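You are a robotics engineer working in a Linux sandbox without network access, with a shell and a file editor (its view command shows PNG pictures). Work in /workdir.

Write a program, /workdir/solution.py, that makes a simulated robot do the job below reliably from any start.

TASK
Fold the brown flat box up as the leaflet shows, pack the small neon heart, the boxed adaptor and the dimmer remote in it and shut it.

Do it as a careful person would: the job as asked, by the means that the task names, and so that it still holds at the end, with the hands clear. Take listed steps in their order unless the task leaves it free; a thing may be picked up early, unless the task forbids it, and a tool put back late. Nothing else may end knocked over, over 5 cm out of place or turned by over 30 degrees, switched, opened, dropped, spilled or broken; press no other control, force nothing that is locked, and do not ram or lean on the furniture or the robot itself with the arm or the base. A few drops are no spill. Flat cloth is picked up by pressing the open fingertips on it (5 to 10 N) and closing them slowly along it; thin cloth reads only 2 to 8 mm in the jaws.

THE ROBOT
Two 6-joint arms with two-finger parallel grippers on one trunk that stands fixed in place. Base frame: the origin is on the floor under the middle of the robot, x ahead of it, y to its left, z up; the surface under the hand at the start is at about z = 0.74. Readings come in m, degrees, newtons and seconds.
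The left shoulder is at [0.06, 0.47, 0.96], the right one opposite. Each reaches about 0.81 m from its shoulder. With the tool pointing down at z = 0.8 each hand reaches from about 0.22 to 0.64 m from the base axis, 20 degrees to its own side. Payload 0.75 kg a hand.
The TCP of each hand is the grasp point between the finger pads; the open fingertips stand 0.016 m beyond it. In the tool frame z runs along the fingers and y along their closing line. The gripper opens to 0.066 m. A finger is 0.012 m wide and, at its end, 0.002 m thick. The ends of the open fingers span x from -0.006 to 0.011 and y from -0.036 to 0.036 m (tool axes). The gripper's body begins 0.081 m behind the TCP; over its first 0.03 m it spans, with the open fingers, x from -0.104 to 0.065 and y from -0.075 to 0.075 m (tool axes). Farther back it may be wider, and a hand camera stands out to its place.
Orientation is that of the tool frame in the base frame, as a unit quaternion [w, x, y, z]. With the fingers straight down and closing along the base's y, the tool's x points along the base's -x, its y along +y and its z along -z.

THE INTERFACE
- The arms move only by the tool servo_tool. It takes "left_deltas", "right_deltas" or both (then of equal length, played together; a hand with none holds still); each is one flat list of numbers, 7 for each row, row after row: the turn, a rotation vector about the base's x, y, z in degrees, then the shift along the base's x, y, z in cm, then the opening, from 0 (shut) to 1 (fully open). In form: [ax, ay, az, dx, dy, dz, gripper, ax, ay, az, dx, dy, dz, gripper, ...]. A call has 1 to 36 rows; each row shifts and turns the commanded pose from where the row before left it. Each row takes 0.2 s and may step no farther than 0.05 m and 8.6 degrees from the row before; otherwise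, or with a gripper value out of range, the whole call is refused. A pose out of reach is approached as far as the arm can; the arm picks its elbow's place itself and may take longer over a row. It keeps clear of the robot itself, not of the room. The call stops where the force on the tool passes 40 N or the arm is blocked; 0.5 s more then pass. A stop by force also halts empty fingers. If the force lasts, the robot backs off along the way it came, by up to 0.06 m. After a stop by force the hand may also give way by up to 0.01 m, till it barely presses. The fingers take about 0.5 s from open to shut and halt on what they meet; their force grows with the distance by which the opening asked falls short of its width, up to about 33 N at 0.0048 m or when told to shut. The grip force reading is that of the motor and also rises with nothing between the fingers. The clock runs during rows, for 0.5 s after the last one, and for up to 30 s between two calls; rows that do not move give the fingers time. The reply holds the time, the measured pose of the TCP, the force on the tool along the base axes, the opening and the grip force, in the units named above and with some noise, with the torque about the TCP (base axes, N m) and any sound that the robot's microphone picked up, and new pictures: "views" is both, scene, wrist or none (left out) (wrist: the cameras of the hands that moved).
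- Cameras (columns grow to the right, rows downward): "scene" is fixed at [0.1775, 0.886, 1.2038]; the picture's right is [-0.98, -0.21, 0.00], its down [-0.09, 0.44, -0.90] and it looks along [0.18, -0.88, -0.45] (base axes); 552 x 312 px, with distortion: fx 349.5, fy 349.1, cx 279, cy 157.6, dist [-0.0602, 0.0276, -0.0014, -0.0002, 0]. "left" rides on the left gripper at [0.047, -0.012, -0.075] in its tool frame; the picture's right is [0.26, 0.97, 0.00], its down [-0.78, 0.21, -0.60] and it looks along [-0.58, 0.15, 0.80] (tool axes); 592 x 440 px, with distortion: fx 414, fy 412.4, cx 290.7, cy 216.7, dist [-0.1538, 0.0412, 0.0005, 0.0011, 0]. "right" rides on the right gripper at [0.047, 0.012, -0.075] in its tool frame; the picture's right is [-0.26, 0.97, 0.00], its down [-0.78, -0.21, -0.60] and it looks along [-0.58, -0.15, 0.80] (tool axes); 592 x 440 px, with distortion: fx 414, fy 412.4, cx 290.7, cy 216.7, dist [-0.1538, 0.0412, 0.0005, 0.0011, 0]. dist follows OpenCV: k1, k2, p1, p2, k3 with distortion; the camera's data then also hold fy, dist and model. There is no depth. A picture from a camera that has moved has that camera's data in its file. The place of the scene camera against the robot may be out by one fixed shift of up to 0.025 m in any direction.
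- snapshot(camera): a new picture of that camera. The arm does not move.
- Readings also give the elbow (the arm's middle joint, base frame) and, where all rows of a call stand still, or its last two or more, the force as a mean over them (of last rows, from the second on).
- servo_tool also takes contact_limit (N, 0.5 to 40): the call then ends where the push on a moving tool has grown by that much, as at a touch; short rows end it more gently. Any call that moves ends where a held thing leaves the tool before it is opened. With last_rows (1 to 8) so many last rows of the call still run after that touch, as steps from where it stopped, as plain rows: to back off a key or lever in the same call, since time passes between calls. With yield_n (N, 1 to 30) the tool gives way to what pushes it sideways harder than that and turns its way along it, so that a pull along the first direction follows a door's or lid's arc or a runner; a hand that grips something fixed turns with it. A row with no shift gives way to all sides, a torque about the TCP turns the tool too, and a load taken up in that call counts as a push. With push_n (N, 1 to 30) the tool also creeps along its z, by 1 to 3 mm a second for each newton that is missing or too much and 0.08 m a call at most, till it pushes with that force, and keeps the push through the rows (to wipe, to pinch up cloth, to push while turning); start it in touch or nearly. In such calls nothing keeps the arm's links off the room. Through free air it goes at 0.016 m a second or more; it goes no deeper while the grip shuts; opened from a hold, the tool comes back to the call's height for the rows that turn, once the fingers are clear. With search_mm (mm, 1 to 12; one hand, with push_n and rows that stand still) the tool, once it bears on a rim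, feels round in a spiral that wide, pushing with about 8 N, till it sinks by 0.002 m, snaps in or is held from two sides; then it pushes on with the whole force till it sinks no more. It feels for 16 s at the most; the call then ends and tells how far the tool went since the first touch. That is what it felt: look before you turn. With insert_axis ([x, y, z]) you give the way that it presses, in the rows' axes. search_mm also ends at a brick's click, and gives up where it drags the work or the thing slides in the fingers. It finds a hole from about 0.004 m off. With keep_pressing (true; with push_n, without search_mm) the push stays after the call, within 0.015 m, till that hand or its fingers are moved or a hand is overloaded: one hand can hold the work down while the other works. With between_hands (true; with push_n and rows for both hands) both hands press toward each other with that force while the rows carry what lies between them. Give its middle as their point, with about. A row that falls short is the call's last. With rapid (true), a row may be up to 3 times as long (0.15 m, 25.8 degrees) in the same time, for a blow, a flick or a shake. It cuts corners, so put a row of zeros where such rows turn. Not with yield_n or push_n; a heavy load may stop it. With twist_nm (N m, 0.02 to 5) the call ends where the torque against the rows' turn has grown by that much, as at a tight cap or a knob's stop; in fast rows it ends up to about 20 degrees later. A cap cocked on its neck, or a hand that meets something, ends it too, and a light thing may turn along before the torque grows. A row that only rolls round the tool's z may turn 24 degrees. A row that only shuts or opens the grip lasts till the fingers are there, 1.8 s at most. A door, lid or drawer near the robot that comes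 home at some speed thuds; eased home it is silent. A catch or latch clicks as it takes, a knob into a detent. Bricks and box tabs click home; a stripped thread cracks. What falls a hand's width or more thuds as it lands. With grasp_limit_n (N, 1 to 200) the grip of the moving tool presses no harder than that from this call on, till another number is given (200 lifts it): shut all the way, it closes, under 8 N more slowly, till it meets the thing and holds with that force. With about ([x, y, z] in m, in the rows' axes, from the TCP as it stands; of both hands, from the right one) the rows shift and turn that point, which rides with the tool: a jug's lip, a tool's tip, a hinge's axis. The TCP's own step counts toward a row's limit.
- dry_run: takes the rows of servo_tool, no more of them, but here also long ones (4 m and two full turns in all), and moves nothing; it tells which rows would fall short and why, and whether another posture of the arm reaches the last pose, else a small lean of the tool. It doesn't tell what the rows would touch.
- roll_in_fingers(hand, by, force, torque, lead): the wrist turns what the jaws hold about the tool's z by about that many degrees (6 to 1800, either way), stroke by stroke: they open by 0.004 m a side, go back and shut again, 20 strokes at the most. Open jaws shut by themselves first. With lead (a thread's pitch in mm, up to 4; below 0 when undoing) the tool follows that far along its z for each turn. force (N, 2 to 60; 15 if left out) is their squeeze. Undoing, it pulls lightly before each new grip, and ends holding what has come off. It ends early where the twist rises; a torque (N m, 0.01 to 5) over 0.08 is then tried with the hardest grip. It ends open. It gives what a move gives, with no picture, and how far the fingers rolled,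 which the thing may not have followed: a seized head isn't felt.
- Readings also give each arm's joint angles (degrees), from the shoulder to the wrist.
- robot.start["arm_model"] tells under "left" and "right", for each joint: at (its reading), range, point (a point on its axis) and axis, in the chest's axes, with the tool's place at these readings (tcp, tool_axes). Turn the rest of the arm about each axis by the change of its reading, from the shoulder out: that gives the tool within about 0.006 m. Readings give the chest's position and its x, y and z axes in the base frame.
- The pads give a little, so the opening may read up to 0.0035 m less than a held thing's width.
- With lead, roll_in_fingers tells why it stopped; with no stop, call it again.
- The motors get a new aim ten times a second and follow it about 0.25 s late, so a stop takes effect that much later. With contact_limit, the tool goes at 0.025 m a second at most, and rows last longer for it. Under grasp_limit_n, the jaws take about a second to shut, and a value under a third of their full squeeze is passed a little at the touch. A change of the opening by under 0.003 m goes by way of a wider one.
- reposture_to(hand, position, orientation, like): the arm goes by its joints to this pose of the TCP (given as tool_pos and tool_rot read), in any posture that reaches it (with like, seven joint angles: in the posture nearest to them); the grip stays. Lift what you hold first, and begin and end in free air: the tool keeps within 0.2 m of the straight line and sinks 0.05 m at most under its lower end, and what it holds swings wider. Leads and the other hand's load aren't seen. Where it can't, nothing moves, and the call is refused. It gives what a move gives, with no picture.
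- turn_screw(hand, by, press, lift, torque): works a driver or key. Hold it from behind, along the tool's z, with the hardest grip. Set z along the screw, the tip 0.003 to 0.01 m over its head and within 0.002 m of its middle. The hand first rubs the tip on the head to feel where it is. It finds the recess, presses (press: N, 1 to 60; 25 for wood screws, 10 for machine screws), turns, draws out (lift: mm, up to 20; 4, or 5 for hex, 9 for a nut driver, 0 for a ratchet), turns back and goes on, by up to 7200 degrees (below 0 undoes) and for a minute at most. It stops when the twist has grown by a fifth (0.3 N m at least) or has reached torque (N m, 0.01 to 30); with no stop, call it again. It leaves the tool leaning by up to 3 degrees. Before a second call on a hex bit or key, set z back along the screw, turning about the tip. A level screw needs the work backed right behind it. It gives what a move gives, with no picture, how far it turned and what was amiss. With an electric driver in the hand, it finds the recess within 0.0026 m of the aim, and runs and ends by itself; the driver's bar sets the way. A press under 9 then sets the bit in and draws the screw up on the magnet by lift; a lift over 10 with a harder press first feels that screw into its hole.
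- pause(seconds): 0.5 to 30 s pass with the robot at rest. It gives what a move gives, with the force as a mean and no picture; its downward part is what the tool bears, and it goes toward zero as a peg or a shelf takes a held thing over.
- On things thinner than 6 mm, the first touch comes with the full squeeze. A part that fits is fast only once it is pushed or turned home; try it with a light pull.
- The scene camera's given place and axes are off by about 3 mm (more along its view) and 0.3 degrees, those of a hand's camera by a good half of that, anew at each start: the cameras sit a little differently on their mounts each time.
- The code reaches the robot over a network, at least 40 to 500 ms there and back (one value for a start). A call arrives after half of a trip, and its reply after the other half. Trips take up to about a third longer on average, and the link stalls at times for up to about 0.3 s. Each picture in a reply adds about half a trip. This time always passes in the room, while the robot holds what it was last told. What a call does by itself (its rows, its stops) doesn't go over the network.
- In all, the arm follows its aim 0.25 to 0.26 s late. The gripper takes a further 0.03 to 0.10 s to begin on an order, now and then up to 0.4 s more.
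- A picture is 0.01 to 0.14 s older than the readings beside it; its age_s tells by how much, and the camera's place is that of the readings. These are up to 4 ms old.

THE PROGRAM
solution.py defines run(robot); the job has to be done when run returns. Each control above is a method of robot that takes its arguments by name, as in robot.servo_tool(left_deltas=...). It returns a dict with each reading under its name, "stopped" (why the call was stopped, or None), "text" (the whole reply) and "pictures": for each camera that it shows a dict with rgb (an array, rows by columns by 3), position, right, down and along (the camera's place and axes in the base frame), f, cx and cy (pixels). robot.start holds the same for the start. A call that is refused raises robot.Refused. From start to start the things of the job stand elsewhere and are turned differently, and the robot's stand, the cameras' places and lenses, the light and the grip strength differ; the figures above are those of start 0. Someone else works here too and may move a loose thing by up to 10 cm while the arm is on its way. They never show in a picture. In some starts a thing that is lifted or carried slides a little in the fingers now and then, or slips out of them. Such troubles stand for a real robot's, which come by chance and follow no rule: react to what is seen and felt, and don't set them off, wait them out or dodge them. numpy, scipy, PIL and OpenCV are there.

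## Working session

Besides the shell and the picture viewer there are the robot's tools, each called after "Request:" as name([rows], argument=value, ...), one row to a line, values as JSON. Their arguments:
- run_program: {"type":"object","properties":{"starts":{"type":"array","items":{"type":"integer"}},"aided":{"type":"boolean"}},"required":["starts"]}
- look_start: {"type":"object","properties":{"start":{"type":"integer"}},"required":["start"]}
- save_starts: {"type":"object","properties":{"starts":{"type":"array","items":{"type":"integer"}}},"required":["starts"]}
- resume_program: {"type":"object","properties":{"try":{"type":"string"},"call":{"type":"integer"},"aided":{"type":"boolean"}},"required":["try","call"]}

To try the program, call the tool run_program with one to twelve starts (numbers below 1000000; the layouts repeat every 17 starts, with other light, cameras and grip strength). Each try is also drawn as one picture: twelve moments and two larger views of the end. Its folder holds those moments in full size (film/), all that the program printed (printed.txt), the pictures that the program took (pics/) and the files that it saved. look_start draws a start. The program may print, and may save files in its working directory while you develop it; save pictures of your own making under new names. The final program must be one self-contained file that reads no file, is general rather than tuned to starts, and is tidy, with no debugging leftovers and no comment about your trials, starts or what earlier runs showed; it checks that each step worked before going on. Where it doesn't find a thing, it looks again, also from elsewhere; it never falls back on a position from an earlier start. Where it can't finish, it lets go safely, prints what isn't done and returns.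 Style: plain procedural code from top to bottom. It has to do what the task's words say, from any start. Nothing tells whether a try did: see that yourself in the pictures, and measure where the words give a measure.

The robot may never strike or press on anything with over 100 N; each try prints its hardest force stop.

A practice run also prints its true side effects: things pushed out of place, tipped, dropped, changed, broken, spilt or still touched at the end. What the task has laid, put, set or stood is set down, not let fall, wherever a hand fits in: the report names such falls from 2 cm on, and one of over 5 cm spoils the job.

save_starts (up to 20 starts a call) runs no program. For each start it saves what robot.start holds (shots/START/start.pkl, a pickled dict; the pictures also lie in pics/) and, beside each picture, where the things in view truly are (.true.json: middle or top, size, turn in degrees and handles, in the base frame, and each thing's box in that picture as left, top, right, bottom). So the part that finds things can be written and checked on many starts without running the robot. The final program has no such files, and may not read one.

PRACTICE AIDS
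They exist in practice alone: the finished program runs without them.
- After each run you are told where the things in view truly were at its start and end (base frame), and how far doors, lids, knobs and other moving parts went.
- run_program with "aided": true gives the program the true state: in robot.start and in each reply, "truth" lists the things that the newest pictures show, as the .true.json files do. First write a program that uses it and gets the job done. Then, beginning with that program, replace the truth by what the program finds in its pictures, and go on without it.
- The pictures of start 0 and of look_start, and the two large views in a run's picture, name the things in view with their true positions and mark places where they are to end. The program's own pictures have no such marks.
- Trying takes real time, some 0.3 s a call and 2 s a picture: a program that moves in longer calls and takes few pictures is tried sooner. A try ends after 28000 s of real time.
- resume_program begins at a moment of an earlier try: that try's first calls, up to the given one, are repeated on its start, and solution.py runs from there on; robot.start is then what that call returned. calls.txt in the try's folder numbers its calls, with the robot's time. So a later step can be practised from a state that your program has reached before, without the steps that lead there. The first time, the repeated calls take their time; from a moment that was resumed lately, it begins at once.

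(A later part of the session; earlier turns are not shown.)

```bash
cd /workdir; cat dev/steps.py; echo ------; cat dev/g4.py; echo -----; cat dev/e3.py; echo ----; cat dev/h2.py; echo ---; cat dev/pv.py dev/m.py
```

```text
T = tool_axes
DOWN = -UP
def look(tag='', hand=None):
    if hand: take_picture(hand)
    else: W['robot'].snapshot(camera='scene')
    t = DBG.get('truth_now', {})
    if hand and 'brown flat box' not in t or tag.split(' ')[0] in ANGLE and tag.split(' ')[0] not in t:
        W['robot'].snapshot(camera='scene'); t = dict(t, **DBG.get('truth_now', {})); DBG['truth_now'] = t
    show(tag); b = true_box()
    if b is not None: W['x'][:3] = b
    for k, v in t.items():
        if k in ANGLE: W['x'][ANGLE[k]] = np.radians(v['now'])
def angle(name): return np.degrees(W['x'][ANGLE[name]])
def reach(hand, point, within=2.5, tries=3):
    for _ in range(tries):
        if not go(hand, point): return False
        place, axes = tip_pose(hand)
        if np.linalg.norm(place + axes @ (point['tip'] - TIP) - point['place']) < within * MM: break
    return True
def wait(seconds): W['reading'] = W['robot'].pause(seconds=seconds)
def rise(hand, z=0.87):
    p, A = tip_pose(hand)
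    go(hand, stop([p[0], p[1], max(p[2], z)], A))
def park(hand):
    rise(hand)
    go(hand, stop([0.33, -0.25 if hand == 'right' else 0.4, 0.97], T(DOWN, [0, 1, 0]), 66, swing=True))
def press_on(hand, u, v, w, A, f=12, gap=66):
    go(hand, stop(at(u, v, w + 100), A, gap, swing=True)); settle(hand, stop(at(u, v, w + 18), A, speed=120), 2)
    go(hand, stop(at(u, v, w - 3), A, speed=25), free=False)
    stay(hand); p = tip_pose(hand)[0]
    go(hand, stop(p, A, press=DOWN * f), free=False)
    return p
def let_go(hand, up=0.09):
    stay(hand); p, A = tip_pose(hand)
    go(hand, stop(p + UP * 0.015, A, speed=50), stop(p + UP * up, A))
def drag(goal):
    both = abs(goal[2] - np.degrees(W['x'][2])) > 4
    grips = {'left': (0, 150 if both else 40 if angle('back ear+') < 30 else 190, T(along(0, -0.3, -1), along(1, 0, 0)))}
    if both: grips['right'] = (-30, -160, T(along(0, 0.55, -1), along(1, 0, 0)))
    Q = spin([0, 0, np.radians(goal[2]) - W['x'][2]]) if both else np.eye(3)
    o = box_frame()[0]; paths = {}
    for hand, (u, v, A) in grips.items():
        p = press_on(hand, u, v, 3, A, 8, 20)
        p2 = np.r_[goal[:2], o[2]] + Q @ (p - o)
        paths[hand] = (p, p2, A)
    n = max(np.linalg.norm(p2 - p) for p, p2, A in paths.values())
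    move(**{h: [stop(p2, Q @ A, speed=60 * np.linalg.norm(p2 - p) / n + 1, press=DOWN * 8 + 5 * unit(p2 - p))] for h, (p, p2, A) in paths.items()})
    for hand in paths: let_go(hand)
    W['x'][:2] = goal[:2]
    if both: park('right')
    look('dragged', 'left')
def straddle(s):
    hand = 'left'; name = 'side' + '-+'[s > 0]; theta = angle(name); flat = theta < 4; v = 0 if s > 0 else -20
    axes = lambda beta: T(along(s * sin(beta), 0, -cos(beta)), along(1, 0, 0))
    f = DOWN * (18 if s > 0 else 12); log = []
    pose = lambda b, g, ask=None, **k: stop(p, axes(b), ask, **{'speed': 30, 'press': f, 'side': -g / 2 * s, **k})
    if flat:
        gap = 62; outer = lambda u, w, b=-4.5, **k: stop(at(s * u, v, w), axes(b), gap, side=s * gap / 2, **k)
        go(hand, outer(155, 80, swing=True), grasp_limit_n=200); settle(hand, outer(155, 18))
        go(hand, outer(155, 8, speed=60), outer(155, -0.5, speed=20), free=False)
        stay(hand); push = 0
        for _ in range(4):
            u, _, w = in_box(tip_pose(hand, s * gap / 2)[0]); log += ['u%.1f w%.1f' % (u, w)]
            if s * u < 148: break
            push += s * u - 146
            go(hand, outer(155 - push, w, speed=20, press=DOWN * 3), free=False)
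        stay(hand); p = tip_pose(hand, s * gap / 2)[0]
        go(hand, stop(p, axes(-2.4), side=s * gap / 2, press=f, speed=10), free=False)
        go(hand, *[stop(p, axes(-2.4), gap - 12, side=s * gap / 2, press=f)] * 3, free=False, grasp_limit_n=9)
        g = width(hand) / MM; log += ['w%.1f' % g, in_box(tip_pose(hand, -s * g / 2)[0]).round(1), in_box(tip_pose(hand, s * g / 2)[0]).round(1)]
        stay(hand); p = tip_pose(hand, -s * g / 2)[0]
    else:
        gap = min(66, 8 + 53.2 * cos(theta) + 10); inner = lambda w, **k: stop(at(s * 88.5, v, w), axes(-2), gap, side=-s * gap / 2, **k)
        go(hand, inner(80, swing=True), grasp_limit_n=200); settle(hand, inner(max(20, 8 + 53.2 * sin(theta))))
        go(hand, inner(12, speed=60), inner(1.5, speed=20), free=False)
        stay(hand); p = tip_pose(hand, -s * gap / 2)[0]
        go(hand, pose(-2, gap), free=False)
        go(hand, pose(-2, gap), pose(-2, gap - 6, gap - 20), free=False, grasp_limit_n=5)
    still = 0
    for b in ([10, 22, 34] if flat else [12, 24, 36]) + [46] * 12:
        g = width(hand) / MM
        go(hand, pose(b, g, max(0, g - 12)), free=False, grasp_limit_n=16 if b == 46 and theta > 20 else 10)
        r = W['reading']; log += ['|b%d w%.0f N%.0f z%.0f' % (b, width(hand) * 1000, r[hand + '_finger_force'], r[hand + '_force'][2])]
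        if r[hand + '_finger_force'] < 1 and theta < 20: break
        still = still + 1 if b >= 46 and abs(g - width(hand) / MM) < 1.5 else 0
        if still > 3: break
    g = width(hand) / MM
    stay(hand); p = tip_pose(hand, -g / 2 * s)[0]
    back = max(0, b - 30) if g > 20 else 0; wide = min(66, g + 25)
    go(hand, pose(b, g, press=DOWN * 4), pose(b, g + 5, min(66, g + 5), press=DOWN * 4), pose(back, wide, wide, speed=60, press=DOWN * 2), stop(p + UP * 0.09, axes(0), 66, side=-wide / 2 * s), grasp_limit_n=200)
    print(*log); look(name + ' rest', 'left')
def overbend(s, top=143):
    name = 'side' + '-+'[s > 0]; theta = angle(name)
    def pose(a, r=35, off=0, **k):
        tilt = max(a - 90, -12)
        return stop(at(s * (96.5 + r * cos(a)), 0, 1.5 + r * sin(a) + off), T(along(s * sin(tilt), 0, -cos(tilt)), along(1, 0, 0)), **k)
    go('left', pose(theta, off=70, gap=50, swing=True)); settle('left', pose(theta, off=35), 2)
    go('left', pose(theta, speed=60), pose(max(theta, 78), gap=0, speed=25), free=False)
    go('left', *[pose(a, speed=60) for a in np.linspace(max(theta, 78), top, 8)[1:]], free=False); wait(7); tell('held')
    go('left', *[pose(a, speed=60) for a in np.linspace(top, 85, 6)[1:]], pose(85, gap=30), pose(85, off=70, gap=66))
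    look(name + ' rest', 'left')
def fold(s):
    name = 'side' + '-+'[s > 0]
    for k in range(9):
        if angle(name) > 81: return
        if angle(name) > 55: overbend(s)
        else: straddle(s)
    raise Trouble(name)
def ear(s, e, flip, top=148):
    name = ('front' if e < 0 else 'back') + ' ear' + '-+'[s > 0]
    def pose(a, w, out=0, **k):
        d = np.array([-s * sin(a), e * cos(a), 0]); n = np.array([cos(a), s * e * sin(a), 0])
        return stop(at(*(np.array([s * (96.5 + out), e * 78.3, w]) + 44 * d)), T(DOWN, flip * along(*n)), **k)
    out = 40 * cos(angle('side' + name[-1])) - 44 * sin(angle(name))
    go('left', pose(0, 120, out, gap=44, swing=True)); settle('left', pose(0, 68, out), 3)
    go('left', pose(0, 22, out, speed=60), pose(0, 22, 0, gap=0, speed=15), free=False, grasp_limit_n=200)
    go('left', *[pose(a, 22, speed=80) for a in np.linspace(0, top, 14)[1:]], free=False)
    wait(6)
    go('left', *[pose(a, 22, speed=80) for a in np.linspace(top, 86, 6)[1:]], pose(86, 24, gap=25), free=False)
    go('left', pose(86, 70), pose(86, 120, gap=66))
    look(name, 'left')
def right_finger(v, w, gap, tilt, which, u=0, **k):
    A = T(along(0, sin(tilt), -cos(tilt)), along(0, 1, 0))
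    return stop(at(u, v, w), A, gap, side=which * gap / 2, **k)
def front_up():
    A = T(DOWN, along(-1, 0, 0))
    go('left', stop(at(-98, 25, 120), A, 40, swing=True), stop(at(-98, 25, 70), A))
    go('left', stop(at(-98, 25, 22), A, speed=60), stop(at(-96.5, 25, 22), A, 0, speed=15), free=False)
    go('left', stop(at(-96.5, 25, 60), A, speed=50), free=False)
    N = lambda v, w, **k: right_finger(v, w, 66, 45, -1, -40, **k)
    go('right', N(-250, 110, swing=True), N(-225, 55))
    P = lambda f, a: f * along(0, cos(a), -sin(a))
    go('right', N(-180, 12, speed=60), N(-160, 12, speed=60))
    go('left', stop(at(-96.5, 25, 23), A, speed=50), free=False)
    go('right', N(-148, 32, speed=40), N(-134, 53, speed=40), N(-107, 69, speed=40), N(-80, 74, speed=40, press=P(3, 0)), free=False); t2('up', -1)
    go('right', N(-66, 70, speed=20, press=P(10, 30)), N(-59, 59, speed=20, press=P(10, 70)), N(-58, 47, speed=20, press=P(10, 100)), free=False); t2('over', -1)
    wait(4); t2('held', -1)
    go('right', N(-66, 72, speed=60), N(-95, 85, speed=80), N(-190, 85), N(-240, 110)); look('front rest', 'right')
def carry(goal):
    stay('left'); p, A = tip_pose('left')
    o, R = box_frame(); Q = spin([0, 0, np.radians(goal[2]) - W['x'][2]])
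    go('left', stop(np.r_[goal[:2], o[2]] + Q @ (p - o), Q @ A, speed=60), free=False)
    W['x'][:3] = goal[0], goal[1], np.radians(goal[2])
def roll():
    F = lambda v, w, gap=50, tilt=5, **k: right_finger(v, w, gap, tilt, 1, -15, **k)
    P = lambda f, a: f * along(0, cos(a), -sin(a))
    go('right', F(-200, 130, 66, tilt=15)); look('carried', 'right')
    go('right', F(-150, 84, tilt=15))
    go('right', F(-112, 84, tilt=15, speed=50), F(-58, 80, tilt=10, speed=50, press=P(2, 40)), F(-44, 68, tilt=6, speed=40, press=P(3, 70)), F(-39, 52, tilt=4, speed=40, press=P(4, 90)), free=False); t2('b')
    DBG['quiet'] = False
    go('right', F(-43, 38, 48, 3, speed=20, press=P(6, 120)), free=False); t2('c')
    go('right', F(-56, 24, 32, 2, speed=20, press=P(5, 130)), free=False); t2('d')
    go('right', F(-67, 20, 18, 2, speed=20, press=P(4, 90)), free=False); t2('e')
    go('right', F(-78, 20, 0, 2, speed=20, press=P(4, 90)), free=False); t2('f')
    wait(1)
    go('right', F(-66, 24, 24, 2, speed=20), free=False); DBG['quiet'] = True
    go('right', F(-66, 70, 24, 2), F(-66, 130, 66, 2)); look('opened', 'right')
def angle_now(name): return DBG['truth'][name]['now']
def left_off():
    stay('left'); p, A = tip_pose('left')
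    go('left', stop(p + UP * 0.002, A, 30), stop(p + UP * 0.11, A))
def hold_front():
    press_on('right', -10, -78.5, 56, T(along(0, 0.58, -1), along(1, 0, 0)), 10)
def folded(**angles):
    x = W['x'].copy()
    for name, a in angles.items(): x[ANGLE[name.replace('_p', '+').replace('_m', '-')]] = np.radians(a)
    return panel_frames(x)
def on(frames, name, u, v, w):
    matrix, shift = frames[name]
    return matrix @ np.array([u, v, w]) * MM + shift
def flap_pose(back, lid, flap, depth=20, **k):
    f = folded(back=back, lid=lid, flap=flap); M = f['flap'][0]
    return stop(on(f, 'flap', 0, 333 - depth, 1.5), T(-M[:, 1], -M[:, 2]), **k)
def wall_grip(pitch, w=28, **k):
    return stop(at(-15, -81.7 + 3.5 * cos(pitch) - w * sin(pitch), w * cos(pitch) + 3.5 * sin(pitch)), T(along(0, sin(pitch), -cos(pitch)), along(0, 1, 0)), **k)
def clicked(): return 'click' in W['reading']['text']
def hold_floor():
    press_on('right', -10, 10, 3, T(along(0, 0.58, -1), along(1, 0, 0)), 12)
def back_up():
    grip = wall_grip
    go('right', grip(3, 130, gap=30, swing=True)); settle('right', grip(3, 70), 2)
    go('right', grip(2, speed=60), grip(2, gap=0, speed=15), grip(15, speed=20), free=False); tell('pitched')
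    def N(v, w, e=45, gap=66, **k):
        return stop(at(0, v, w), T(along(0, -cos(e), -sin(e)), along(0, sin(e), -cos(e))), gap, side=gap / 2, **k)
    arc = lambda e, r=196, **k: N(81.7 + r * cos(e), r * sin(e), max(45, e - 20), 66 if e < 60 else 40, **k)
    go('left', N(385, 130, swing=True), N(365, 55)); go('left', N(322, 12, speed=60), N(300, 12, speed=60))
    go('right', grip(1, speed=25), free=False)
    go('right', grip(1, gap=30), grip(1, 110)); hold_floor(); tell('shovel')
    go('left', *[arc(e, 215 - 0.4 * min(e, 50), speed=90) for e in range(12, 103, 10)], free=False); wait(6); tell('back held')
    go('left', *[arc(e, speed=120) for e in (85, 70, 55, 48)], arc(48, 290))
    look('back rest', 'left')
def wing(s, top=132):
    name = 'wing' + '-+'[s > 0]; back, lid = angle('back'), angle('lid')
    def pose(a, flip, off=0, **k):
        f = folded(**{'back': back, 'lid': lid, name: a}); M = f[name][0]
        z = -(cos(12) * M[:, 1] + s * sin(12) * M[:, 0])
        return stop(on(f, name, s * 122, 245, 1.5) - off * MM * z, T(z, flip * M[:, 2]), **k)
    for flip in (-1, 1):
        try: plan('left', [pose(0, flip, 100, swing=True)] + [pose(a, flip) for a in np.linspace(0, top + 5, 10)]); break
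        except Trouble: pass
    go('left', pose(0, flip, 100, gap=60, swing=True), pose(0, flip, 50)); go('left', pose(0, flip, speed=60))
    go('left', pose(0, flip, gap=0, speed=15), free=False); w = width('left')
    go('left', *[pose(a, flip, speed=80) for a in np.linspace(0, top, 14)[1:]], free=False); wait(5); tell('wing held w%.1f' % (w * 1000))
    go('left', *[pose(a, flip, speed=80) for a in np.linspace(top, 76, 6)[1:]], pose(76, flip, gap=20), pose(76, flip, 70), pose(76, flip, 100, gap=66))
    look(name + ' rest', 'left')
def squeeze_wing(s, top=160):
    name = 'wing' + '-+'[s > 0]; back, lid, theta = angle('back'), angle('lid'), angle(name)
    def pose(a, flip, extra=0, off=0, leg=26, **k):
        f = folded(**{'back': back, 'lid': lid, name: a})
        p, q = on(f, 'lid', s * (92.2 - leg), 250, 0), on(f, name, s * (92.2 + leg), 250, 0)
        z = -f['lid'][0][:, 1]
        return stop((p + q) / 2 - off * MM * z, T(z, flip * (p - q)), np.clip(np.linalg.norm(p - q) / MM + extra, 0, 66), **k)
    for flip in (-1, 1):
        try: plan('left', [pose(theta, flip, 30, 110, swing=True)] + [pose(a, flip) for a in np.linspace(theta, top, 10)]); break
        except Trouble: pass
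    go('left', pose(theta, flip, 30, 110, swing=True), pose(theta, flip, 30, 90)); go('left', pose(theta, flip, 30, speed=60))
    go('left', *[pose(a, flip, 6, speed=30) for a in np.linspace(theta, top, 9)], free=False); wait(6); tell('vw w%.1f' % (width('left') * 1000))
    go('left', *[pose(a, flip, 12, speed=60) for a in np.linspace(top, 90, 5)[1:]], pose(90, flip, 30), pose(90, flip, 30, 110))
    look(name + ' rest', 'left')
def flap(low=30, top=90):
    back, lid = angle('back'), angle('lid')
    go('left', flap_pose(back, lid, 0, -80, gap=60, swing=True), flap_pose(back, lid, 0, -20)); go('left', flap_pose(back, lid, 0, speed=60))
    go('left', flap_pose(back, lid, 0, gap=0, speed=15), free=False)
    go('left', *[flap_pose(back + (low - back) * t, lid, top * t, speed=80) for t in np.linspace(0, 1, 12)[1:]], free=False); wait(4); tell('flap held')
    go('left', *[flap_pose(low + (45 - low) * t, lid, top + (52 - top) * t, speed=80) for t in np.linspace(0, 1, 6)[1:]], flap_pose(45, lid, 52, gap=30), flap_pose(45, lid, 52, -60))
    rise('left', 1.05); look('flap rest', 'left')
def v_pose(back, lid, theta, extra=0, off=0, leg=30, **k):
    f = folded(back=back, lid=lid, flap=theta)
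    a, b = on(f, 'lid', 0, 287.5 - leg, 0), on(f, 'flap', 0, 287.5 + leg, 0)
    z = unit(f['flap'][0][:, 1] - f['lid'][0][:, 1])
    return stop((a + b) / 2 - off * MM * z, T(z, a - b), np.clip(np.linalg.norm(a - b) / MM + extra, 0, 66), **k)
def shut():
    A = T(along(0, 1, -1), along(1, 0, 0))
    go('right', stop(at(0, -125, 85), A, 66)); go('right', stop(at(0, -95, 42, ), A, speed=60)); go('right', stop(at(0, -86, 42), A, speed=20))
    def behind(v, w=50, tilt=43, **k):
        return stop(at(0, v, w), T(along(0, -sin(tilt), -cos(tilt)), along(0, cos(tilt), -sin(tilt))), 66, side=33, **k)
    go('left', behind(310, 110, 58, swing=True), behind(290, 50, 58))
    DBG['quiet'] = False
    go('left', behind(200, 44, 58, speed=80), behind(130, speed=60), behind(83, speed=30, press=along(0, -1, 0) * 3), free=False); tell('behind')
    wait(5)
    go('right', stop(at(0, -115, 60), A, speed=60), stop(at(0, -170, 170), A)); look('left only', 'right'); checkpoint('tuck')
    tuck(A, behind)
def behind(v, w=50, tilt=43, **k):
    return stop(at(0, v, w), T(along(0, -sin(tilt), -cos(tilt)), along(0, cos(tilt), -sin(tilt))), 66, side=33, **k)
def tuck(*_):
    lid, theta = angle('lid'), angle('flap')
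    axes = lambda tilt: T(along(0, sin(tilt), -cos(tilt)), along(0, 1, 0))
    def F(lid, theta, tilt, gap, off=0, leg=28, more=0, **k):
        return stop(on(folded(back=90, lid=lid, flap=theta), 'flap', 0, 287.5 + leg, -off) + more * MM * along(0, 1, 0), axes(tilt), gap, side=-gap / 2, **k)
    def L(lid, tilt, gap, **k):
        return stop(on(folded(back=90, lid=lid), 'lid', 0, 258, 0), axes(tilt), gap, side=gap / 2, **k)
    go('right', F(lid, theta, 30, 50, 40, swing=True)); settle('right', F(lid, theta, 30, 50, 15), 2)
    go('right', F(lid + 1, theta, 30, 50, speed=30), *[F(lid + (60 - lid) * t, theta + (112 - theta) * t, 30 + 12 * t, 50 - 18 * t, more=11 * t, speed=30) for t in np.linspace(0, 1, 6)[1:]], free=False); tell('bent')
    go('right', F(68, 112, 43, 32, more=11, speed=40), F(83, 110, 44, 32, more=11, speed=40), free=False); tell('in')
    go('right', L(85, 25, 32, speed=30), L(85, 8, 32, speed=30), free=False); tell('let'); take_picture('right')
    if DBG['truth']['flap']['now'] < 85: raise Trouble('not in')
    go('right', L(92, 8, 32, speed=25), L(92, 8, 32, speed=25, press=DOWN * 8), free=False); wait(4); tell('pressed')
    DBG['quiet'] = True
    let_go('right'); tell('released'); go('left', behind(110, 60), behind(150, 130)); wait(5); tell('end'); wait(30); t2('end'); print(DBG['truth_now']['lid']['now']); wait(30); tell('end'); print(DBG['truth_now']['lid']['now'])
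def t2(tag, which=1):
    W['robot'].snapshot(camera='scene'); t = DBG['truth_now']; r = W['reading']
    print(tag, in_box(tip_pose('right', which * width('right') / MM / 2)[0]).round(1), np.round(r['right_force']), 'w%.0f' % (width('right') * 1000), *['%s=%.1f' % (k, t[k]['now']) for k in ('front', 'top', 'inner', 'side+', 'front ear+', 'side-', 'front ear-') if k in t], t['brown flat box']['centre'], r['text'].count('click'))
------
def run(robot):
    restore(robot); DBG['quiet'] = True
    park('right')
    G = lambda w, gap=None, **k: stop(at(-10, -78.2, w), T(along(0, sin(2), -cos(2)), along(0, 1, 0)), gap, **k)
    go('right', G(130, 30, swing=True)); settle('right', G(70), 2)
    go('right', G(14, speed=60)); t2('down')
    go('right', G(14, 0, speed=15), G(14, 0), G(14, 0), free=False); t2('pinched')
    wait(3); t2('3s')
    go('right', G(14, 0, press=DOWN * 15), free=False); t2('push')
    go('right', G(14, 0), free=False); t2('relax')
    for n in (20, 10, 5):
        go('right', G(14, 0), G(14, 0), free=False, grasp_limit_n=n); t2('N%d %.0f' % (n, W['reading']['right_finger_force']))
    go('right', G(14, 30), G(14, 30), free=False, grasp_limit_n=200); t2('open')
    go('right', G(100, 66)); take_picture('right')
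    p = press_on('right', -10, -74, 58, T(DOWN, along(1, 0, 0)), 15); t2('ridge')
    go('right', stop(p, T(DOWN, along(1, 0, 0)), press=DOWN * 25), free=False); t2('ridge2')
    let_go('right'); t2('off'); take_picture('right')
-----
def begin(robot):
    W['robot'] = wrap(robot); W['reading'] = robot.start
    set_up_estimate(); set_up_arms(robot.start)
    b = DBG['truth']['brown flat box']
    W['x'][:3] = b['centre'][0], b['centre'][1], np.radians(b['yaw'])
    W['P'][:3, :3] = np.diag([0.0005, 0.0005, 0.005]) ** 2
    T = tool_axes
    go('right', stop([0.33, -0.25, 1.0], T([0, 0, -1], [0, 1, 0])))
    for p, z, y in [((-40, 120, 250), (-.4, 0, -1), (0, 1, 0)), ((0, 130, 150), (0, 0, -1), (1, 0, 0)), ((-60, 60, 110), (0.2, -0.2, -1), (0.5, 1, 0)), ((-60, 60, 130), (0, 0, -1), (-0.6, 1, 0))]:
        settle('left', at(*p), T(along(*z), along(*y)), within=5)
        fit_flat(take_picture('left'))
    go('left', stop([0.33, 0.35, 1.0], T([0, 0, -1], [0, 1, 0])))
    for p, z, y in [((-40, -160, 200), (0, 0.1, -1), (-1, 0.3, 0)), ((-90, -120, 150), (0, 0.2, -1), (0, 1, 0)), ((0, -140, 100), (0, 0.4, -1), (-1, 0, 0))]:
        settle('right', at(*p), T(along(*z), along(*y)), within=5)
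        fit_flat(take_picture('right'))
    print(W['x'], np.sqrt(np.diag(W['P'])))
    checkpoint('cal')
def run(robot):
    begin(robot)
----
def t2(tag):
    W['robot'].snapshot(camera='scene'); t = DBG['truth_now']; r = W['reading']
    print(tag, in_box(tip_pose('right', width('right') / MM / 2)[0]).round(1), np.round(r['right_force']), 'w%.0f' % (width('right') * 1000), *['%s=%.1f' % (k, t[k]['now']) for k in ('front', 'top', 'inner', 'side+', 'front ear+', 'side-', 'front ear-') if k in t], t['brown flat box']['centre'], r['text'].count('click'))
def run(robot):
    restore(robot); DBG['quiet'] = True
    F = lambda v, w, gap=50, tilt=5, **k: right_finger(v, w, gap, tilt, 1, -15, **k)
    go('right', F(-200, 130, 66, tilt=15)); look('carried', 'right')
    reach('right', F(-175, 60, tilt=15, speed=80))
    go('right', F(-125, 80, tilt=10, speed=50), F(-90, 90, speed=50), free=False); t2('a')
    for v, w in ((-75, 90), (-61, 90), (-52, 84), (-45, 76), (-42, 68), (-42, 61)):
        go('right', F(v, w, speed=30), free=False); t2('p')
    take_picture('right'); wait(3); t2('wait')
    go('right', F(-45, 76, speed=30), free=False); t2('back')
    go('right', F(-42, 61, speed=30), free=False); t2('again')
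    go('right', F(-42, 48, speed=30), free=False); t2('low'); take_picture('right'); wait(3); t2('wait')
---
"""pv.py run cols scale [crop x0,y0,x1,y1] [calls...]: montage of the program's pictures"""
import sys,glob,pickle,cv2,numpy as np
run,cols,sc=glob.glob('runs/%s*'%sys.argv[1])[0],int(sys.argv[2]),float(sys.argv[3]);a=sys.argv[4:]
crop=[int(v) for v in a.pop(0).split(',')] if a and ',' in a[0] else [0,0,592,440]
ims=[]
for f in sorted(glob.glob(run+'/pic_*.pkl')):
    n=int(f[-7:-4])
    if a and str(n) not in a: continue
    im=pickle.load(open(f,'rb'))['picture']['rgb'][crop[1]:crop[3],crop[0]:crop[2]]
    im=cv2.resize((255*(im/255)**0.8).astype('u1'),None,fx=sc,fy=sc,interpolation=cv2.INTER_CUBIC if sc>1 else cv2.INTER_AREA);cv2.putText(im,str(n),(4,16),0,0.55,(255,255,0),2);ims.append(im)
H=max(i.shape[0] for i in ims);Wd=max(i.shape[1] for i in ims);ims=[np.pad(i,((0,H-i.shape[0]),(0,Wd-i.shape[1]),(0,0))) for i in ims]
while len(ims)%cols:ims.append(ims[0]*0)
cv2.imwrite('tmp/a.png',np.vstack([np.hstack(ims[i:i+cols]) for i in range(0,len(ims),cols)])[...,::-1])
import sys
from PIL import Image, ImageDraw
# montage: m.py out cols scale files...
out,cols,sc=sys.argv[1],int(sys.argv[2]),float(sys.argv[3]);fs=sys.argv[4:]
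ims=[Image.open(f).convert('RGB') for f in fs]
ims=[i.resize((int(i.width*sc),int(i.height*sc)),Image.LANCZOS) for i in ims]
w=max(i.width for i in ims);h=max(i.height for i in ims)
W=Image.new('RGB',(w*cols,h*((len(ims)+cols-1)//cols)))
for k,i in enumerate(ims):
    ImageDraw.Draw(i).text((3,3),'/'.join(fs[k].split('/')[-3::2]),fill=(255,255,0))
    W.paste(i,((k%cols)*w,(k//cols)*h))
W.save(out)
```

```bash
cd /workdir; ls runs; ls runs/052_start4 runs/052_start4/pics | head -60; ls shots/4 shots/4/pics; cat shots/4/pics/000_left.json; python3 -c "
import json;d=json.load(open('shots/4/pics/000_scene.true.json'));print(json.dumps(d)[:3500])"
```

```text
002_start7
003_start1
004_start4
005_start4
006_start4
007_start4
008_start4
009_start4
010_start4
011_start4
012_start4
013_start4
014_start4
015_start4
016_start4
017_start4
018_start4
019_start4
020_start10
020_start14
021_start4
022_start4
023_start4
024_start4
025_start4
026_start4
027_start4
028_start4
029_start4
030_start4
031_start4
032_start4
033_start4
034_start4
035_start4
036_start4
037_start4
038_start4
039_start4
040_start4
041_start4
042_start4
043_start4
044_start4
045_start4
046_start4
047_start4
048_start4
049_start4
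050_start4
051_start4
052_start4
runs/052_start4:
calls.txt
film
film.png
pic_375.pkl
pics
printed.txt
solution.py

runs/052_start4/pics:
428_right.json
428_right.png
432_scene.json
432_scene.png
434_scene.json
434_scene.png
436_scene.json
436_scene.png
437_right.json
437_right.png
440_scene.json
440_scene.png
442_scene.json
442_scene.png
445_scene.json
445_scene.png
447_scene.json
447_scene.png
shots/4:
pics
start.pkl

shots/4/pics:
000_left.json
000_left.png
000_left.true.json
000_right.json
000_right.png
000_right.true.json
000_scene.json
000_scene.png
000_scene.true.json
{"position": [0.2819, 0.119, 1.1077], "right": [-0.2508, 0.9678, 0.0201], "down": [0.7837, 0.1909, 0.5911], "along": [0.5682, 0.1641, -0.8063], "f": 414.0, "cx": 290.7, "cy": 216.7, "fy": 412.4, "dist": [-0.1538, 0.0412, 0.0005, 0.0011, 0], "model": "radial", "age_s": 0.022}{"time_s": 0.0, "things": [{"name": "brown flat box", "centre": [0.391, 0.135, 0.741], "size": [0.193, 0.163, 0.003], "yaw": -10.0, "tilt": 0, "foot_top_z": [0.74, 0.743], "box": [228, 175, 330, 209]}, {"name": "small neon heart", "centre": [0.578, -0.184, 0.749], "size": [0.075, 0.058, 0.018], "yaw": 95.0, "tilt": 0, "foot_top_z": [0.74, 0.758], "box": [239, 146, 261, 157]}, {"name": "brown flat box inside", "top": [0.391, 0.137, 0.743], "size": [0.166, 0.126], "yaw": -10.0}, {"name": "boxed adaptor", "centre": [0.445, -0.15, 0.752], "size": [0.078, 0.046, 0.024], "yaw": -106.0, "tilt": 0, "foot_top_z": [0.74, 0.764], "box": [275, 148, 300, 163]}, {"name": "dimmer remote", "centre": [0.322, -0.143, 0.748], "size": [0.062, 0.034, 0.016], "yaw": -102.0, "tilt": 0, "foot_top_z": [0.74, 0.756], "box": [318, 155, 336, 166]}, {"name": "slotted deck", "centre": [0.475, -0.35, 0.773], "size": [0.228, 0.178, 0.027], "yaw": -90.0, "tilt":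 0, "foot_top_z": [0.76, 0.787], "box": [260, 130, 323, 148]}, {"name": "brown flat box left side", "centre": [0.27, 0.156, 0.741], "moves": "turns", "axis": [0.17, 0.99, 0.0], "pivot": [0.296, 0.151, 0.741], "now": 0.0, "shut_open": [90.0, 0.0], "box": [307, 186, 351, 213]}, {"name": "pink light bar", "centre": [0.34, -0.355, 0.749], "size": [0.12, 0.014, 0.018], "yaw": -90.0, "tilt": 0, "foot_top_z": [0.74, 0.758], "box": [327, 138, 336, 151]}, {"name": "deck rest", "centre": [0.475, -0.35, 0.75], "size": [0.162, 0.15, 0.02], "yaw": -90.0, "tilt": 0, "foot_top_z": [0.74, 0.76], "box": [266, 137, 310, 151]}, {"name": "brown flat box left front ear", "centre": [0.252, 0.05, 0.741], "handles": [[0.258, 0.026, 0.741]], "moves": "turns", "axis": [-0.99, 0.17, 0.0], "pivot": [0.256, 0.079, 0.741], "now": -0.0, "shut_open": [90.0, 0.0], "box": [331, 179, 354, 189]}, {"name": "brown flat box front wall", "centre": [0.373, 0.028, 0.741], "moves": "turns", "axis": [-0.99, 0.17, 0.0], "pivot": [0.377, 0.055, 0.741], "now": -0.0, "shut_open": [90.0, 0.0], "box": [261, 170, 337, 186]}, {"name": "green light bar", "centre": [0.295, -0.355, 0.749], "size": [0.12, 0.014, 0.018], "yaw": -90.0, "tilt": 0, "foot_top_z": [0.74, 0.758], "box": [340, 139, 348, 152]}, {"name": "brown flat box wall top", "centre": [0.368, -0.001, 0.741], "moves": "turns", "axis": [-0.99, 0.17, 0.0], "pivot": [0.368, 0.002, 0.741], "now": -0.0, "shut_open": [90.0, 0.0], "box": [271, 169, 336, 179]}, {"name": "brown flat box left back ear", "centre": [0.288, 0.262, 0.741], "handles": [[0.302, 0.282, 0.741]], "moves": "turns", "axis": [0.99, -0.17, 0.0], "pivot": [0.282, 0.233, 0.741], "now": 0.0, "shut_open": [90.0, 0.0], "box": [297, 208, 329, 223]}, {"name": "brown flat box back wall", "centre": [0.409, 0.242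, 0.741], "moves": "turns", "axis": [0.99, -0.17, 0.0], "pivot": [0.405, 0.216, 0.741], "now": -0.0, "shut_open": [90.0, 0.0], "box": [214, 194, 306, 218]}, {"name": "blue light bar", "centre": [0.25, -0.355, 0.749], "size": [0.12, 0.014, 0.018], "yaw": -90.0, "tilt": 0, "foot_top_z": [0.74, 0.758], "box": [353, 139, 361, 153]}]}
```

```bash
cd /workdir; for r in 033 034 035 041 045 046 047 049 052; do echo $r $(ls runs/${r}_start4/pic_*.pkl | sed 's/.*pic_//;s/.pkl//' | tr '\n' ' '); done; python3 dev/pv.py 041 4 0.6; head -30 runs/052_start4/calls.txt | cut -c1-200; tail -5 runs/052_start4/calls.txt | cut -c1-200
```

```text
033 037 051 066 078 089 100 109 118 127 136 144 153 161 170 179 196
034 110 127
035 110 129 143 158 166 174 188 205 220 223
041 189 204 219 222 237 250 258 281
045 284 295
046 298 317 325 333 342 351
047 340 347 356 365
049 366
052 375
1 1.2 s servo_tool
2 2.9 s servo_tool
3 3.0 s snapshot
4 6.8 s servo_tool
5 7.0 s snapshot
6 10.0 s servo_tool
7 10.1 s snapshot
8 12.9 s servo_tool
9 13.1 s snapshot
10 15.2 s servo_tool
11 18.1 s servo_tool
12 19.0 s servo_tool
13 19.2 s snapshot
14 22.3 s servo_tool
15 23.2 s servo_tool
16 23.3 s snapshot
17 27.1 s servo_tool
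18 27.2 s snapshot
19 28.2 s servo_tool
20 31.3 s servo_tool
21 32.2 s servo_tool
22 35.9 s servo_tool
23 37.3 s servo_tool
24 38.2 s servo_tool
25 39.6 s servo_tool
26 40.7 s servo_tool
27 44.4 s servo_tool
28 45.8 s servo_tool
29 46.8 s servo_tool
30 48.5 s servo_tool
381 685.8 s servo_tool
382 691.4 s pause
383 691.6 s snapshot
384 722.3 s pause
385 722.5 s snapshot
```

View /workdir/tmp/a.png

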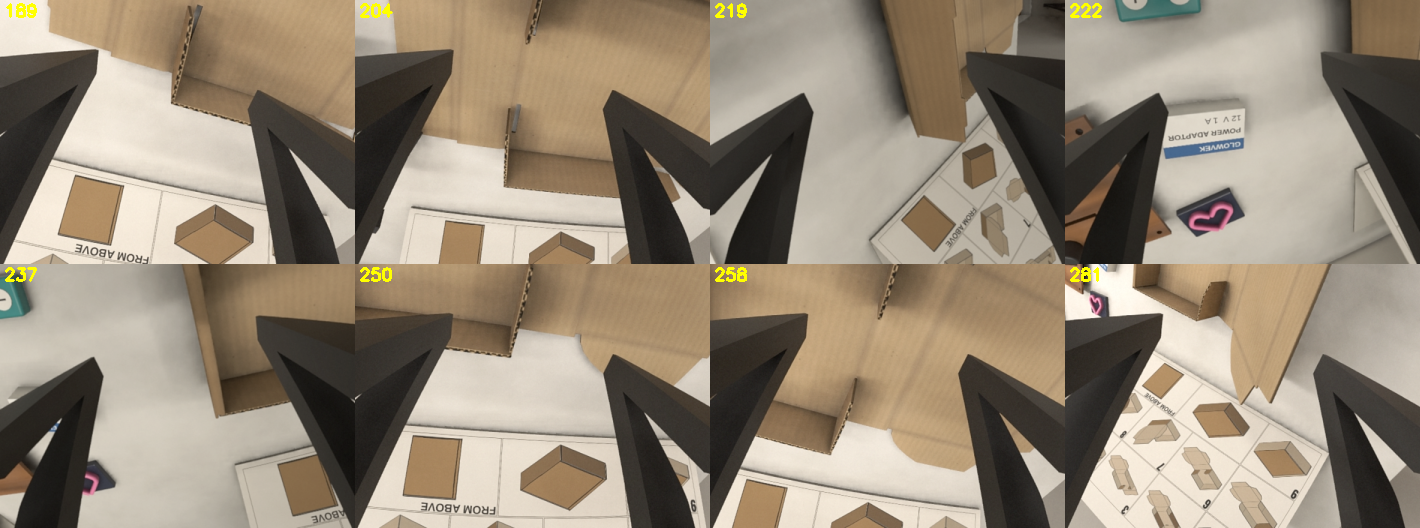

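View /workdir/runs/052_start4/film.png

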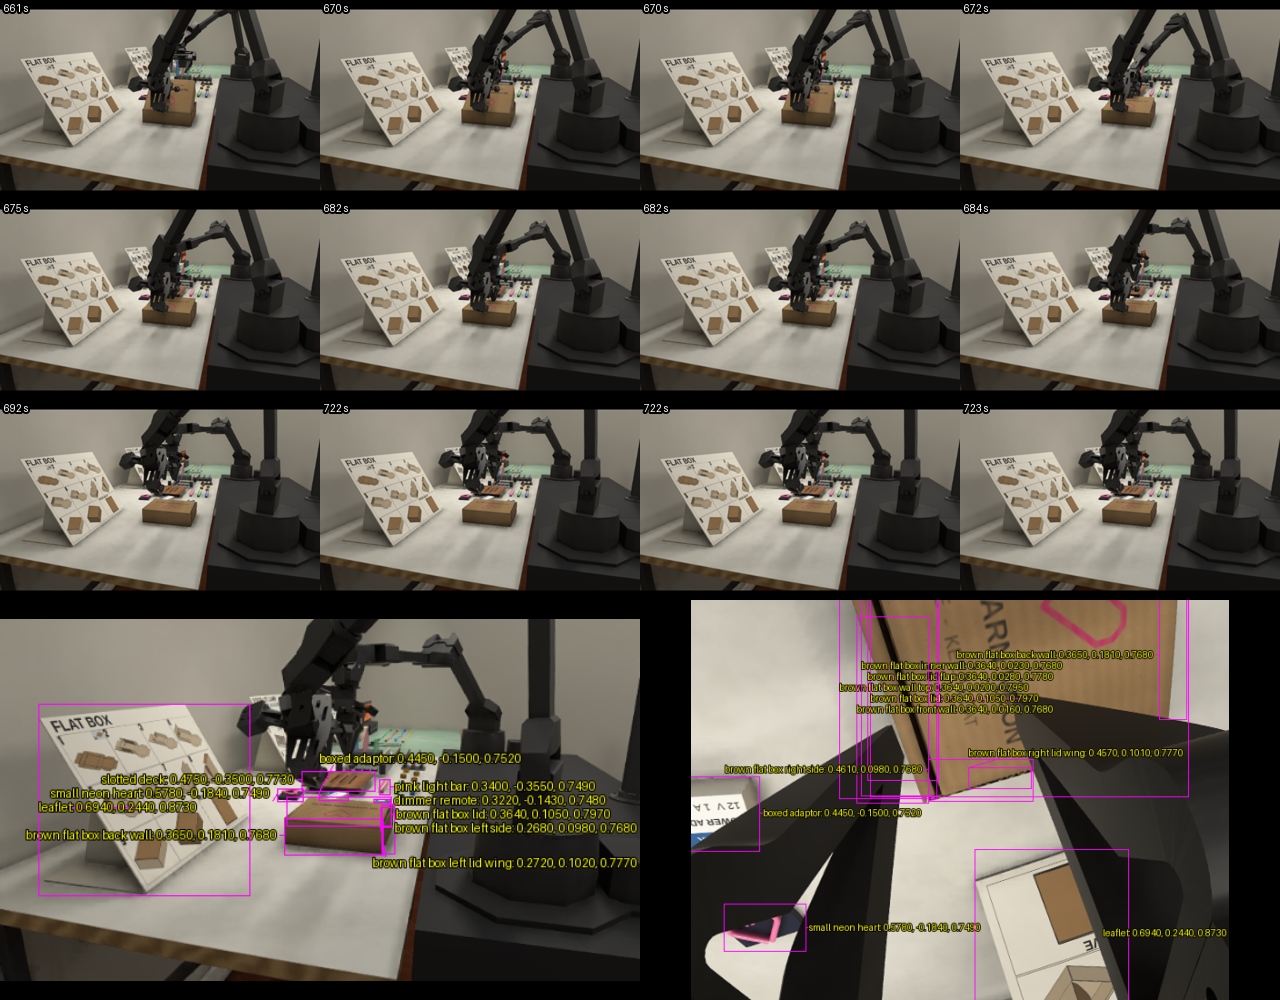

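```bash
cd /workdir; cat > tmp/c.py <<'E'
import pickle,cv2,numpy as np
L=[('035',129),('035',166),('046',317),('047',356)]
ims=[]
for r,n in L:
    im=pickle.load(open(f'runs/{r}_start4/pic_{n:03d}.pkl','rb'))['picture']['rgb']
    f=cv2.GaussianBlur(im.astype('f4'),(0,0),0.7)
    c=np.log((0.5*f[...,0]+0.5*f[...,1]+8)/(f[...,2]+8))
    ims.append(np.vstack([im,np.repeat(np.clip(c*400,0,255).astype('u1')[...,None],3,2)]))
o=np.hstack(ims);cv2.imwrite('tmp/a.png',cv2.resize(o,None,fx=0.75,fy=0.75,interpolation=cv2.INTER_AREA)[...,::-1])
E
python3 tmp/c.py
```

```text
(no output)
```

View /workdir/tmp/a.png

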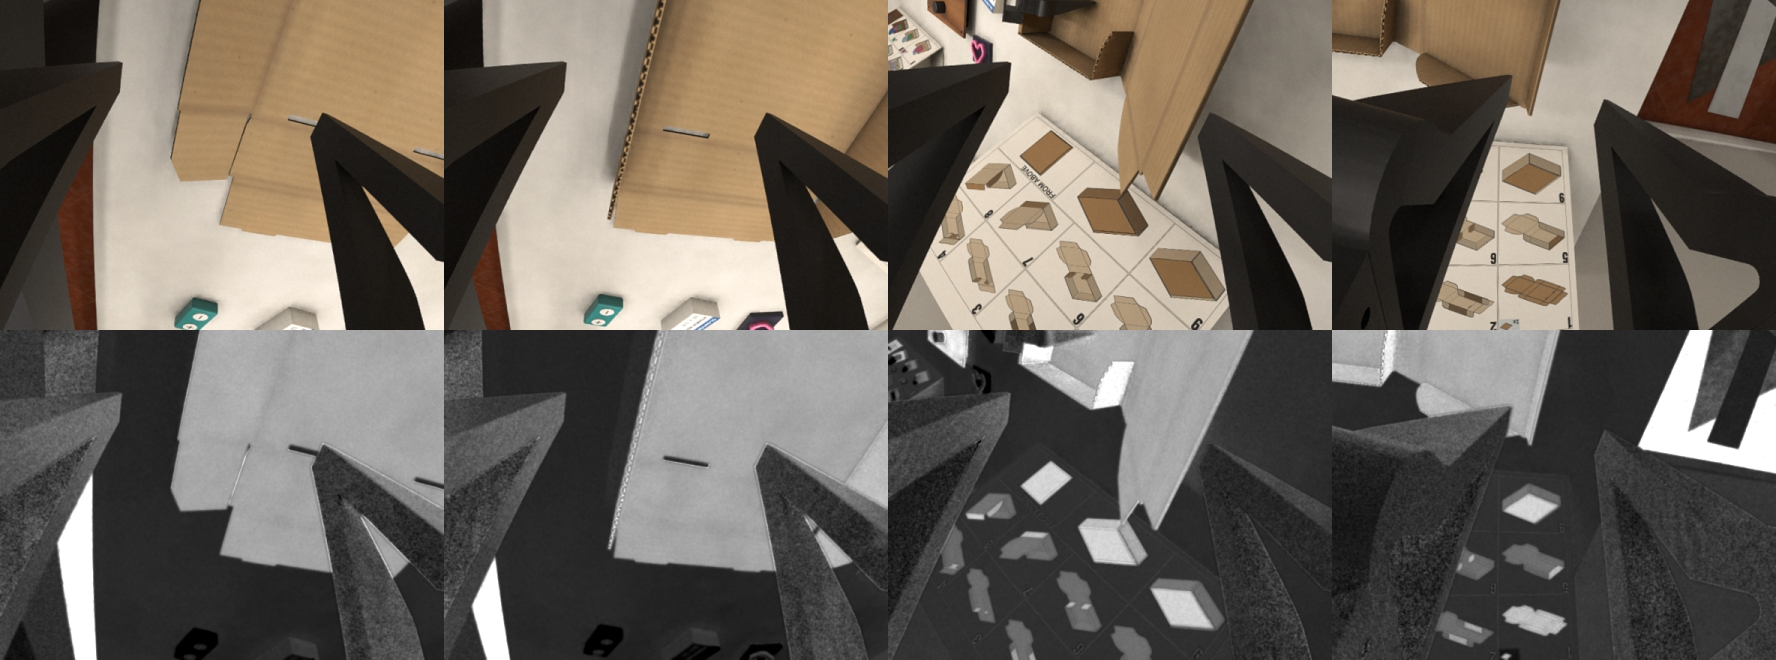

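```bash
cd /workdir; for r in 035 041 046 047; do echo "== $r"; awk '/^def run\(/{p=1} p' runs/${r}_start4/solution.py; done; echo; cat runs/035_start4/printed.txt | cut -c1-220 | head -60
```

```text
== 035
def run(robot):
    restore(robot); DBG['quiet'] = True; DBG['held'] = True
    look('', 'left')
    fold(-1)
    drag((0.365, 0.22, np.degrees(W['x'][2])))
    checkpoint('sides')
    for s in (1, -1):
        go('left', stop(at(s * 96, -20, 150), T(DOWN, along(-s, 0, 0)), swing=True))
        press_on('right', -s * 70, -178, 3, T(along(0, 0.55, -1), along(1, 0, 0)), gap=20)
        ear(s, -1, -s)
        let_go('right')
    front_up()
    carry((0.372, 0.11, 0))
    checkpoint('front')
    roll()
    left_off()
    checkpoint('rolled')
    if angle('inner') < 80: return
    hold_front()
    ear(1, 1, 1); ear(-1, 1, -1)
    let_go('right')
    checkpoint('backears')
    back_up()
    checkpoint('back')
    wing(1); wing(-1)
    checkpoint('wings')
    flap()
    checkpoint('flap')
    shut()
== 041
def run(robot):
    restore(robot); DBG['quiet'] = True; DBG['held'] = True
    for s in (1, -1):
        go('left', stop(at(s * 96, -20, 150), T(DOWN, along(-s, 0, 0)), swing=True))
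        press_on('right', -s * 70, -178, 3, T(along(0, 0.55, -1), along(1, 0, 0)), gap=20)
        ear(s, -1, -s)
        let_go('right')
    checkpoint('ears')
    front_up()
    carry((0.372, 0.11, 0))
    checkpoint('front')
    roll()
    left_off()
    checkpoint('rolled')
    if angle('inner') < 80: return
    hold_front()
    ear(1, 1, 1); ear(-1, 1, -1)
    let_go('right')
    checkpoint('backears')
    back_up()
    checkpoint('back')
    wing(1); wing(-1)
    checkpoint('wings')
    flap()
    checkpoint('flap')
    shut()
== 046
def run(robot):
    restore(robot); DBG['quiet'] = True
    park('left'); look('start', 'right')
    back_up()
    checkpoint('back')
    wing(1); wing(-1)
    checkpoint('wings')
    flap()
    checkpoint('flap')
    squeeze_flap()
    checkpoint('squeezed')
    let_go('right'); shut()
== 047
def run(robot):
    restore(robot); DBG['quiet'] = True
    squeeze_wing(-1); squeeze_wing(1)
    checkpoint('wings')
    flap()
    checkpoint('flap')
    squeeze_flap()
    checkpoint('squeezed')
    let_go('right'); shut()

T110  (0.393, 0.217, 0.741, -1.0, 0) be+=-9 fre+=-9 side+=85
u-155.9 w-0.3 u-155.4 w-0.3 u-154.5 w-0.4 u-151.5 w-0.2 w55.8 [-84.8 -24.2   2.4] [-140.6  -24.3   -0.3] |b10 w55 N10 z26 |b22 w54 N8 z25 |b34 w50 N8 z26 |b46 w50 N9 z27 |b46 w50 N9 z25 |b46 w50 N9 z26 |b46 w50 N9 z28
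T129 side- rest (0.399, 0.218, 0.741, 0.0, 0) fre+=-9 side+=85 side-=20
|b12 w51 N9 z24 |b24 w48 N8 z25 |b36 w46 N8 z27 |b46 w45 N8 z28 |b46 w45 N8 z28 |b46 w45 N8 z28 |b46 w45 N8 z29
T143 side- rest (0.403, 0.218, 0.741, 1.0, 0) fre+=-9 side+=85 side-=38
|b12 w34 N1 z20 |b24 w23 N3 z19 |b36 w11 N0 z18 |b46 w2 N17 z22 |b46 w2 N17 z27 |b46 w2 N16 z27 |b46 w2 N16 z27 |b46 w2 N16 z27
T158 side- rest (0.397, 0.217, 0.741, 1.0, 0) be+=-9 fre+=-9 side+=85 side-=75
T164 held (0.395, 0.218, 0.741, 1.0, 0) be+=-9 be-=-12 fre+=-9 fre-=-12 side+=85 side-=142
T166 side- rest (0.396, 0.218, 0.742, 1.0, 0) be+=-9 fre+=-9 side+=85 side-=84
T174 dragged (0.366, 0.221, 0.741, 1.0, 0) be+=-9 fre+=-9 side+=85 side-=84
CHECKPOINT sides 174
T188 front ear+ (0.362, 0.223, 0.742, 2.0, 0) be+=-9 fre+=76 side+=86 side-=84
T205 front ear- (0.36, 0.221, 0.742, 2.0, 0) be+=-9 fre+=76 fre-=78 side+=86 side-=84
T218 front held (0.359, 0.226, 0.741, 3.0, 0) front=84 fre+=88 fre-=89 side+=79 side-=90
T220 front rest (0.358, 0.225, 0.741, 3.0, 0) be+=-9 front=46 fre+=76 fre-=87 side+=79 side-=90
CHECKPOINT front 221
T223 carried (0.375, 0.111, 0.741, -1.0, 0) front=45 fre+=76 fre-=87 side+=79 side-=90
#228 t378 r [ -9.4 -77.3  73.7] e[ 5.6 -7.4 -0.1] F[ -5. -14.   4.] w48.8 
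#229 t379 r [ -7.4 -64.9  64.2] e[ 7.6 -0.   5.4] F[-2. -9.  4.] w49.2 
#230 t380 r [-12.  -63.8  59.9] e[3.  1.1 1.1] F[5. 1. 6.] w50.2 
T231 b (0.378, 0.115, 0.741, 2.0, 0) front=90 fre+=96 fre-=90 inner=52 side+=80 side-=90 top=34
#232 t382 r [-17.  -61.1  54.2] e[-2.   5.9 11.2] F[-1. -7. 13.] w39.6 
#233 t384 r [-17.2 -61.2  54.2] e[-2.2  5.8 11.2] F[-2. -7. 22.] w39.3 
T234 c (0.376, 0.112, 0.741, 0.0, 0) front=90 fre+=94 fre-=90 inner=62 side+=81 side-=90 top=34
Traceback (most recent call last):
  File "solution.py", line 812, in run
    roll()
    ~~~~^^
  File "solution.py", line 728, in roll
    if angle_now('inner') + angle_now('top') < 105: raise Trouble('roll')
                                                    ^^^^^^^^^^^^^^^^^^^^^
<run_path>.Trouble: roll
```

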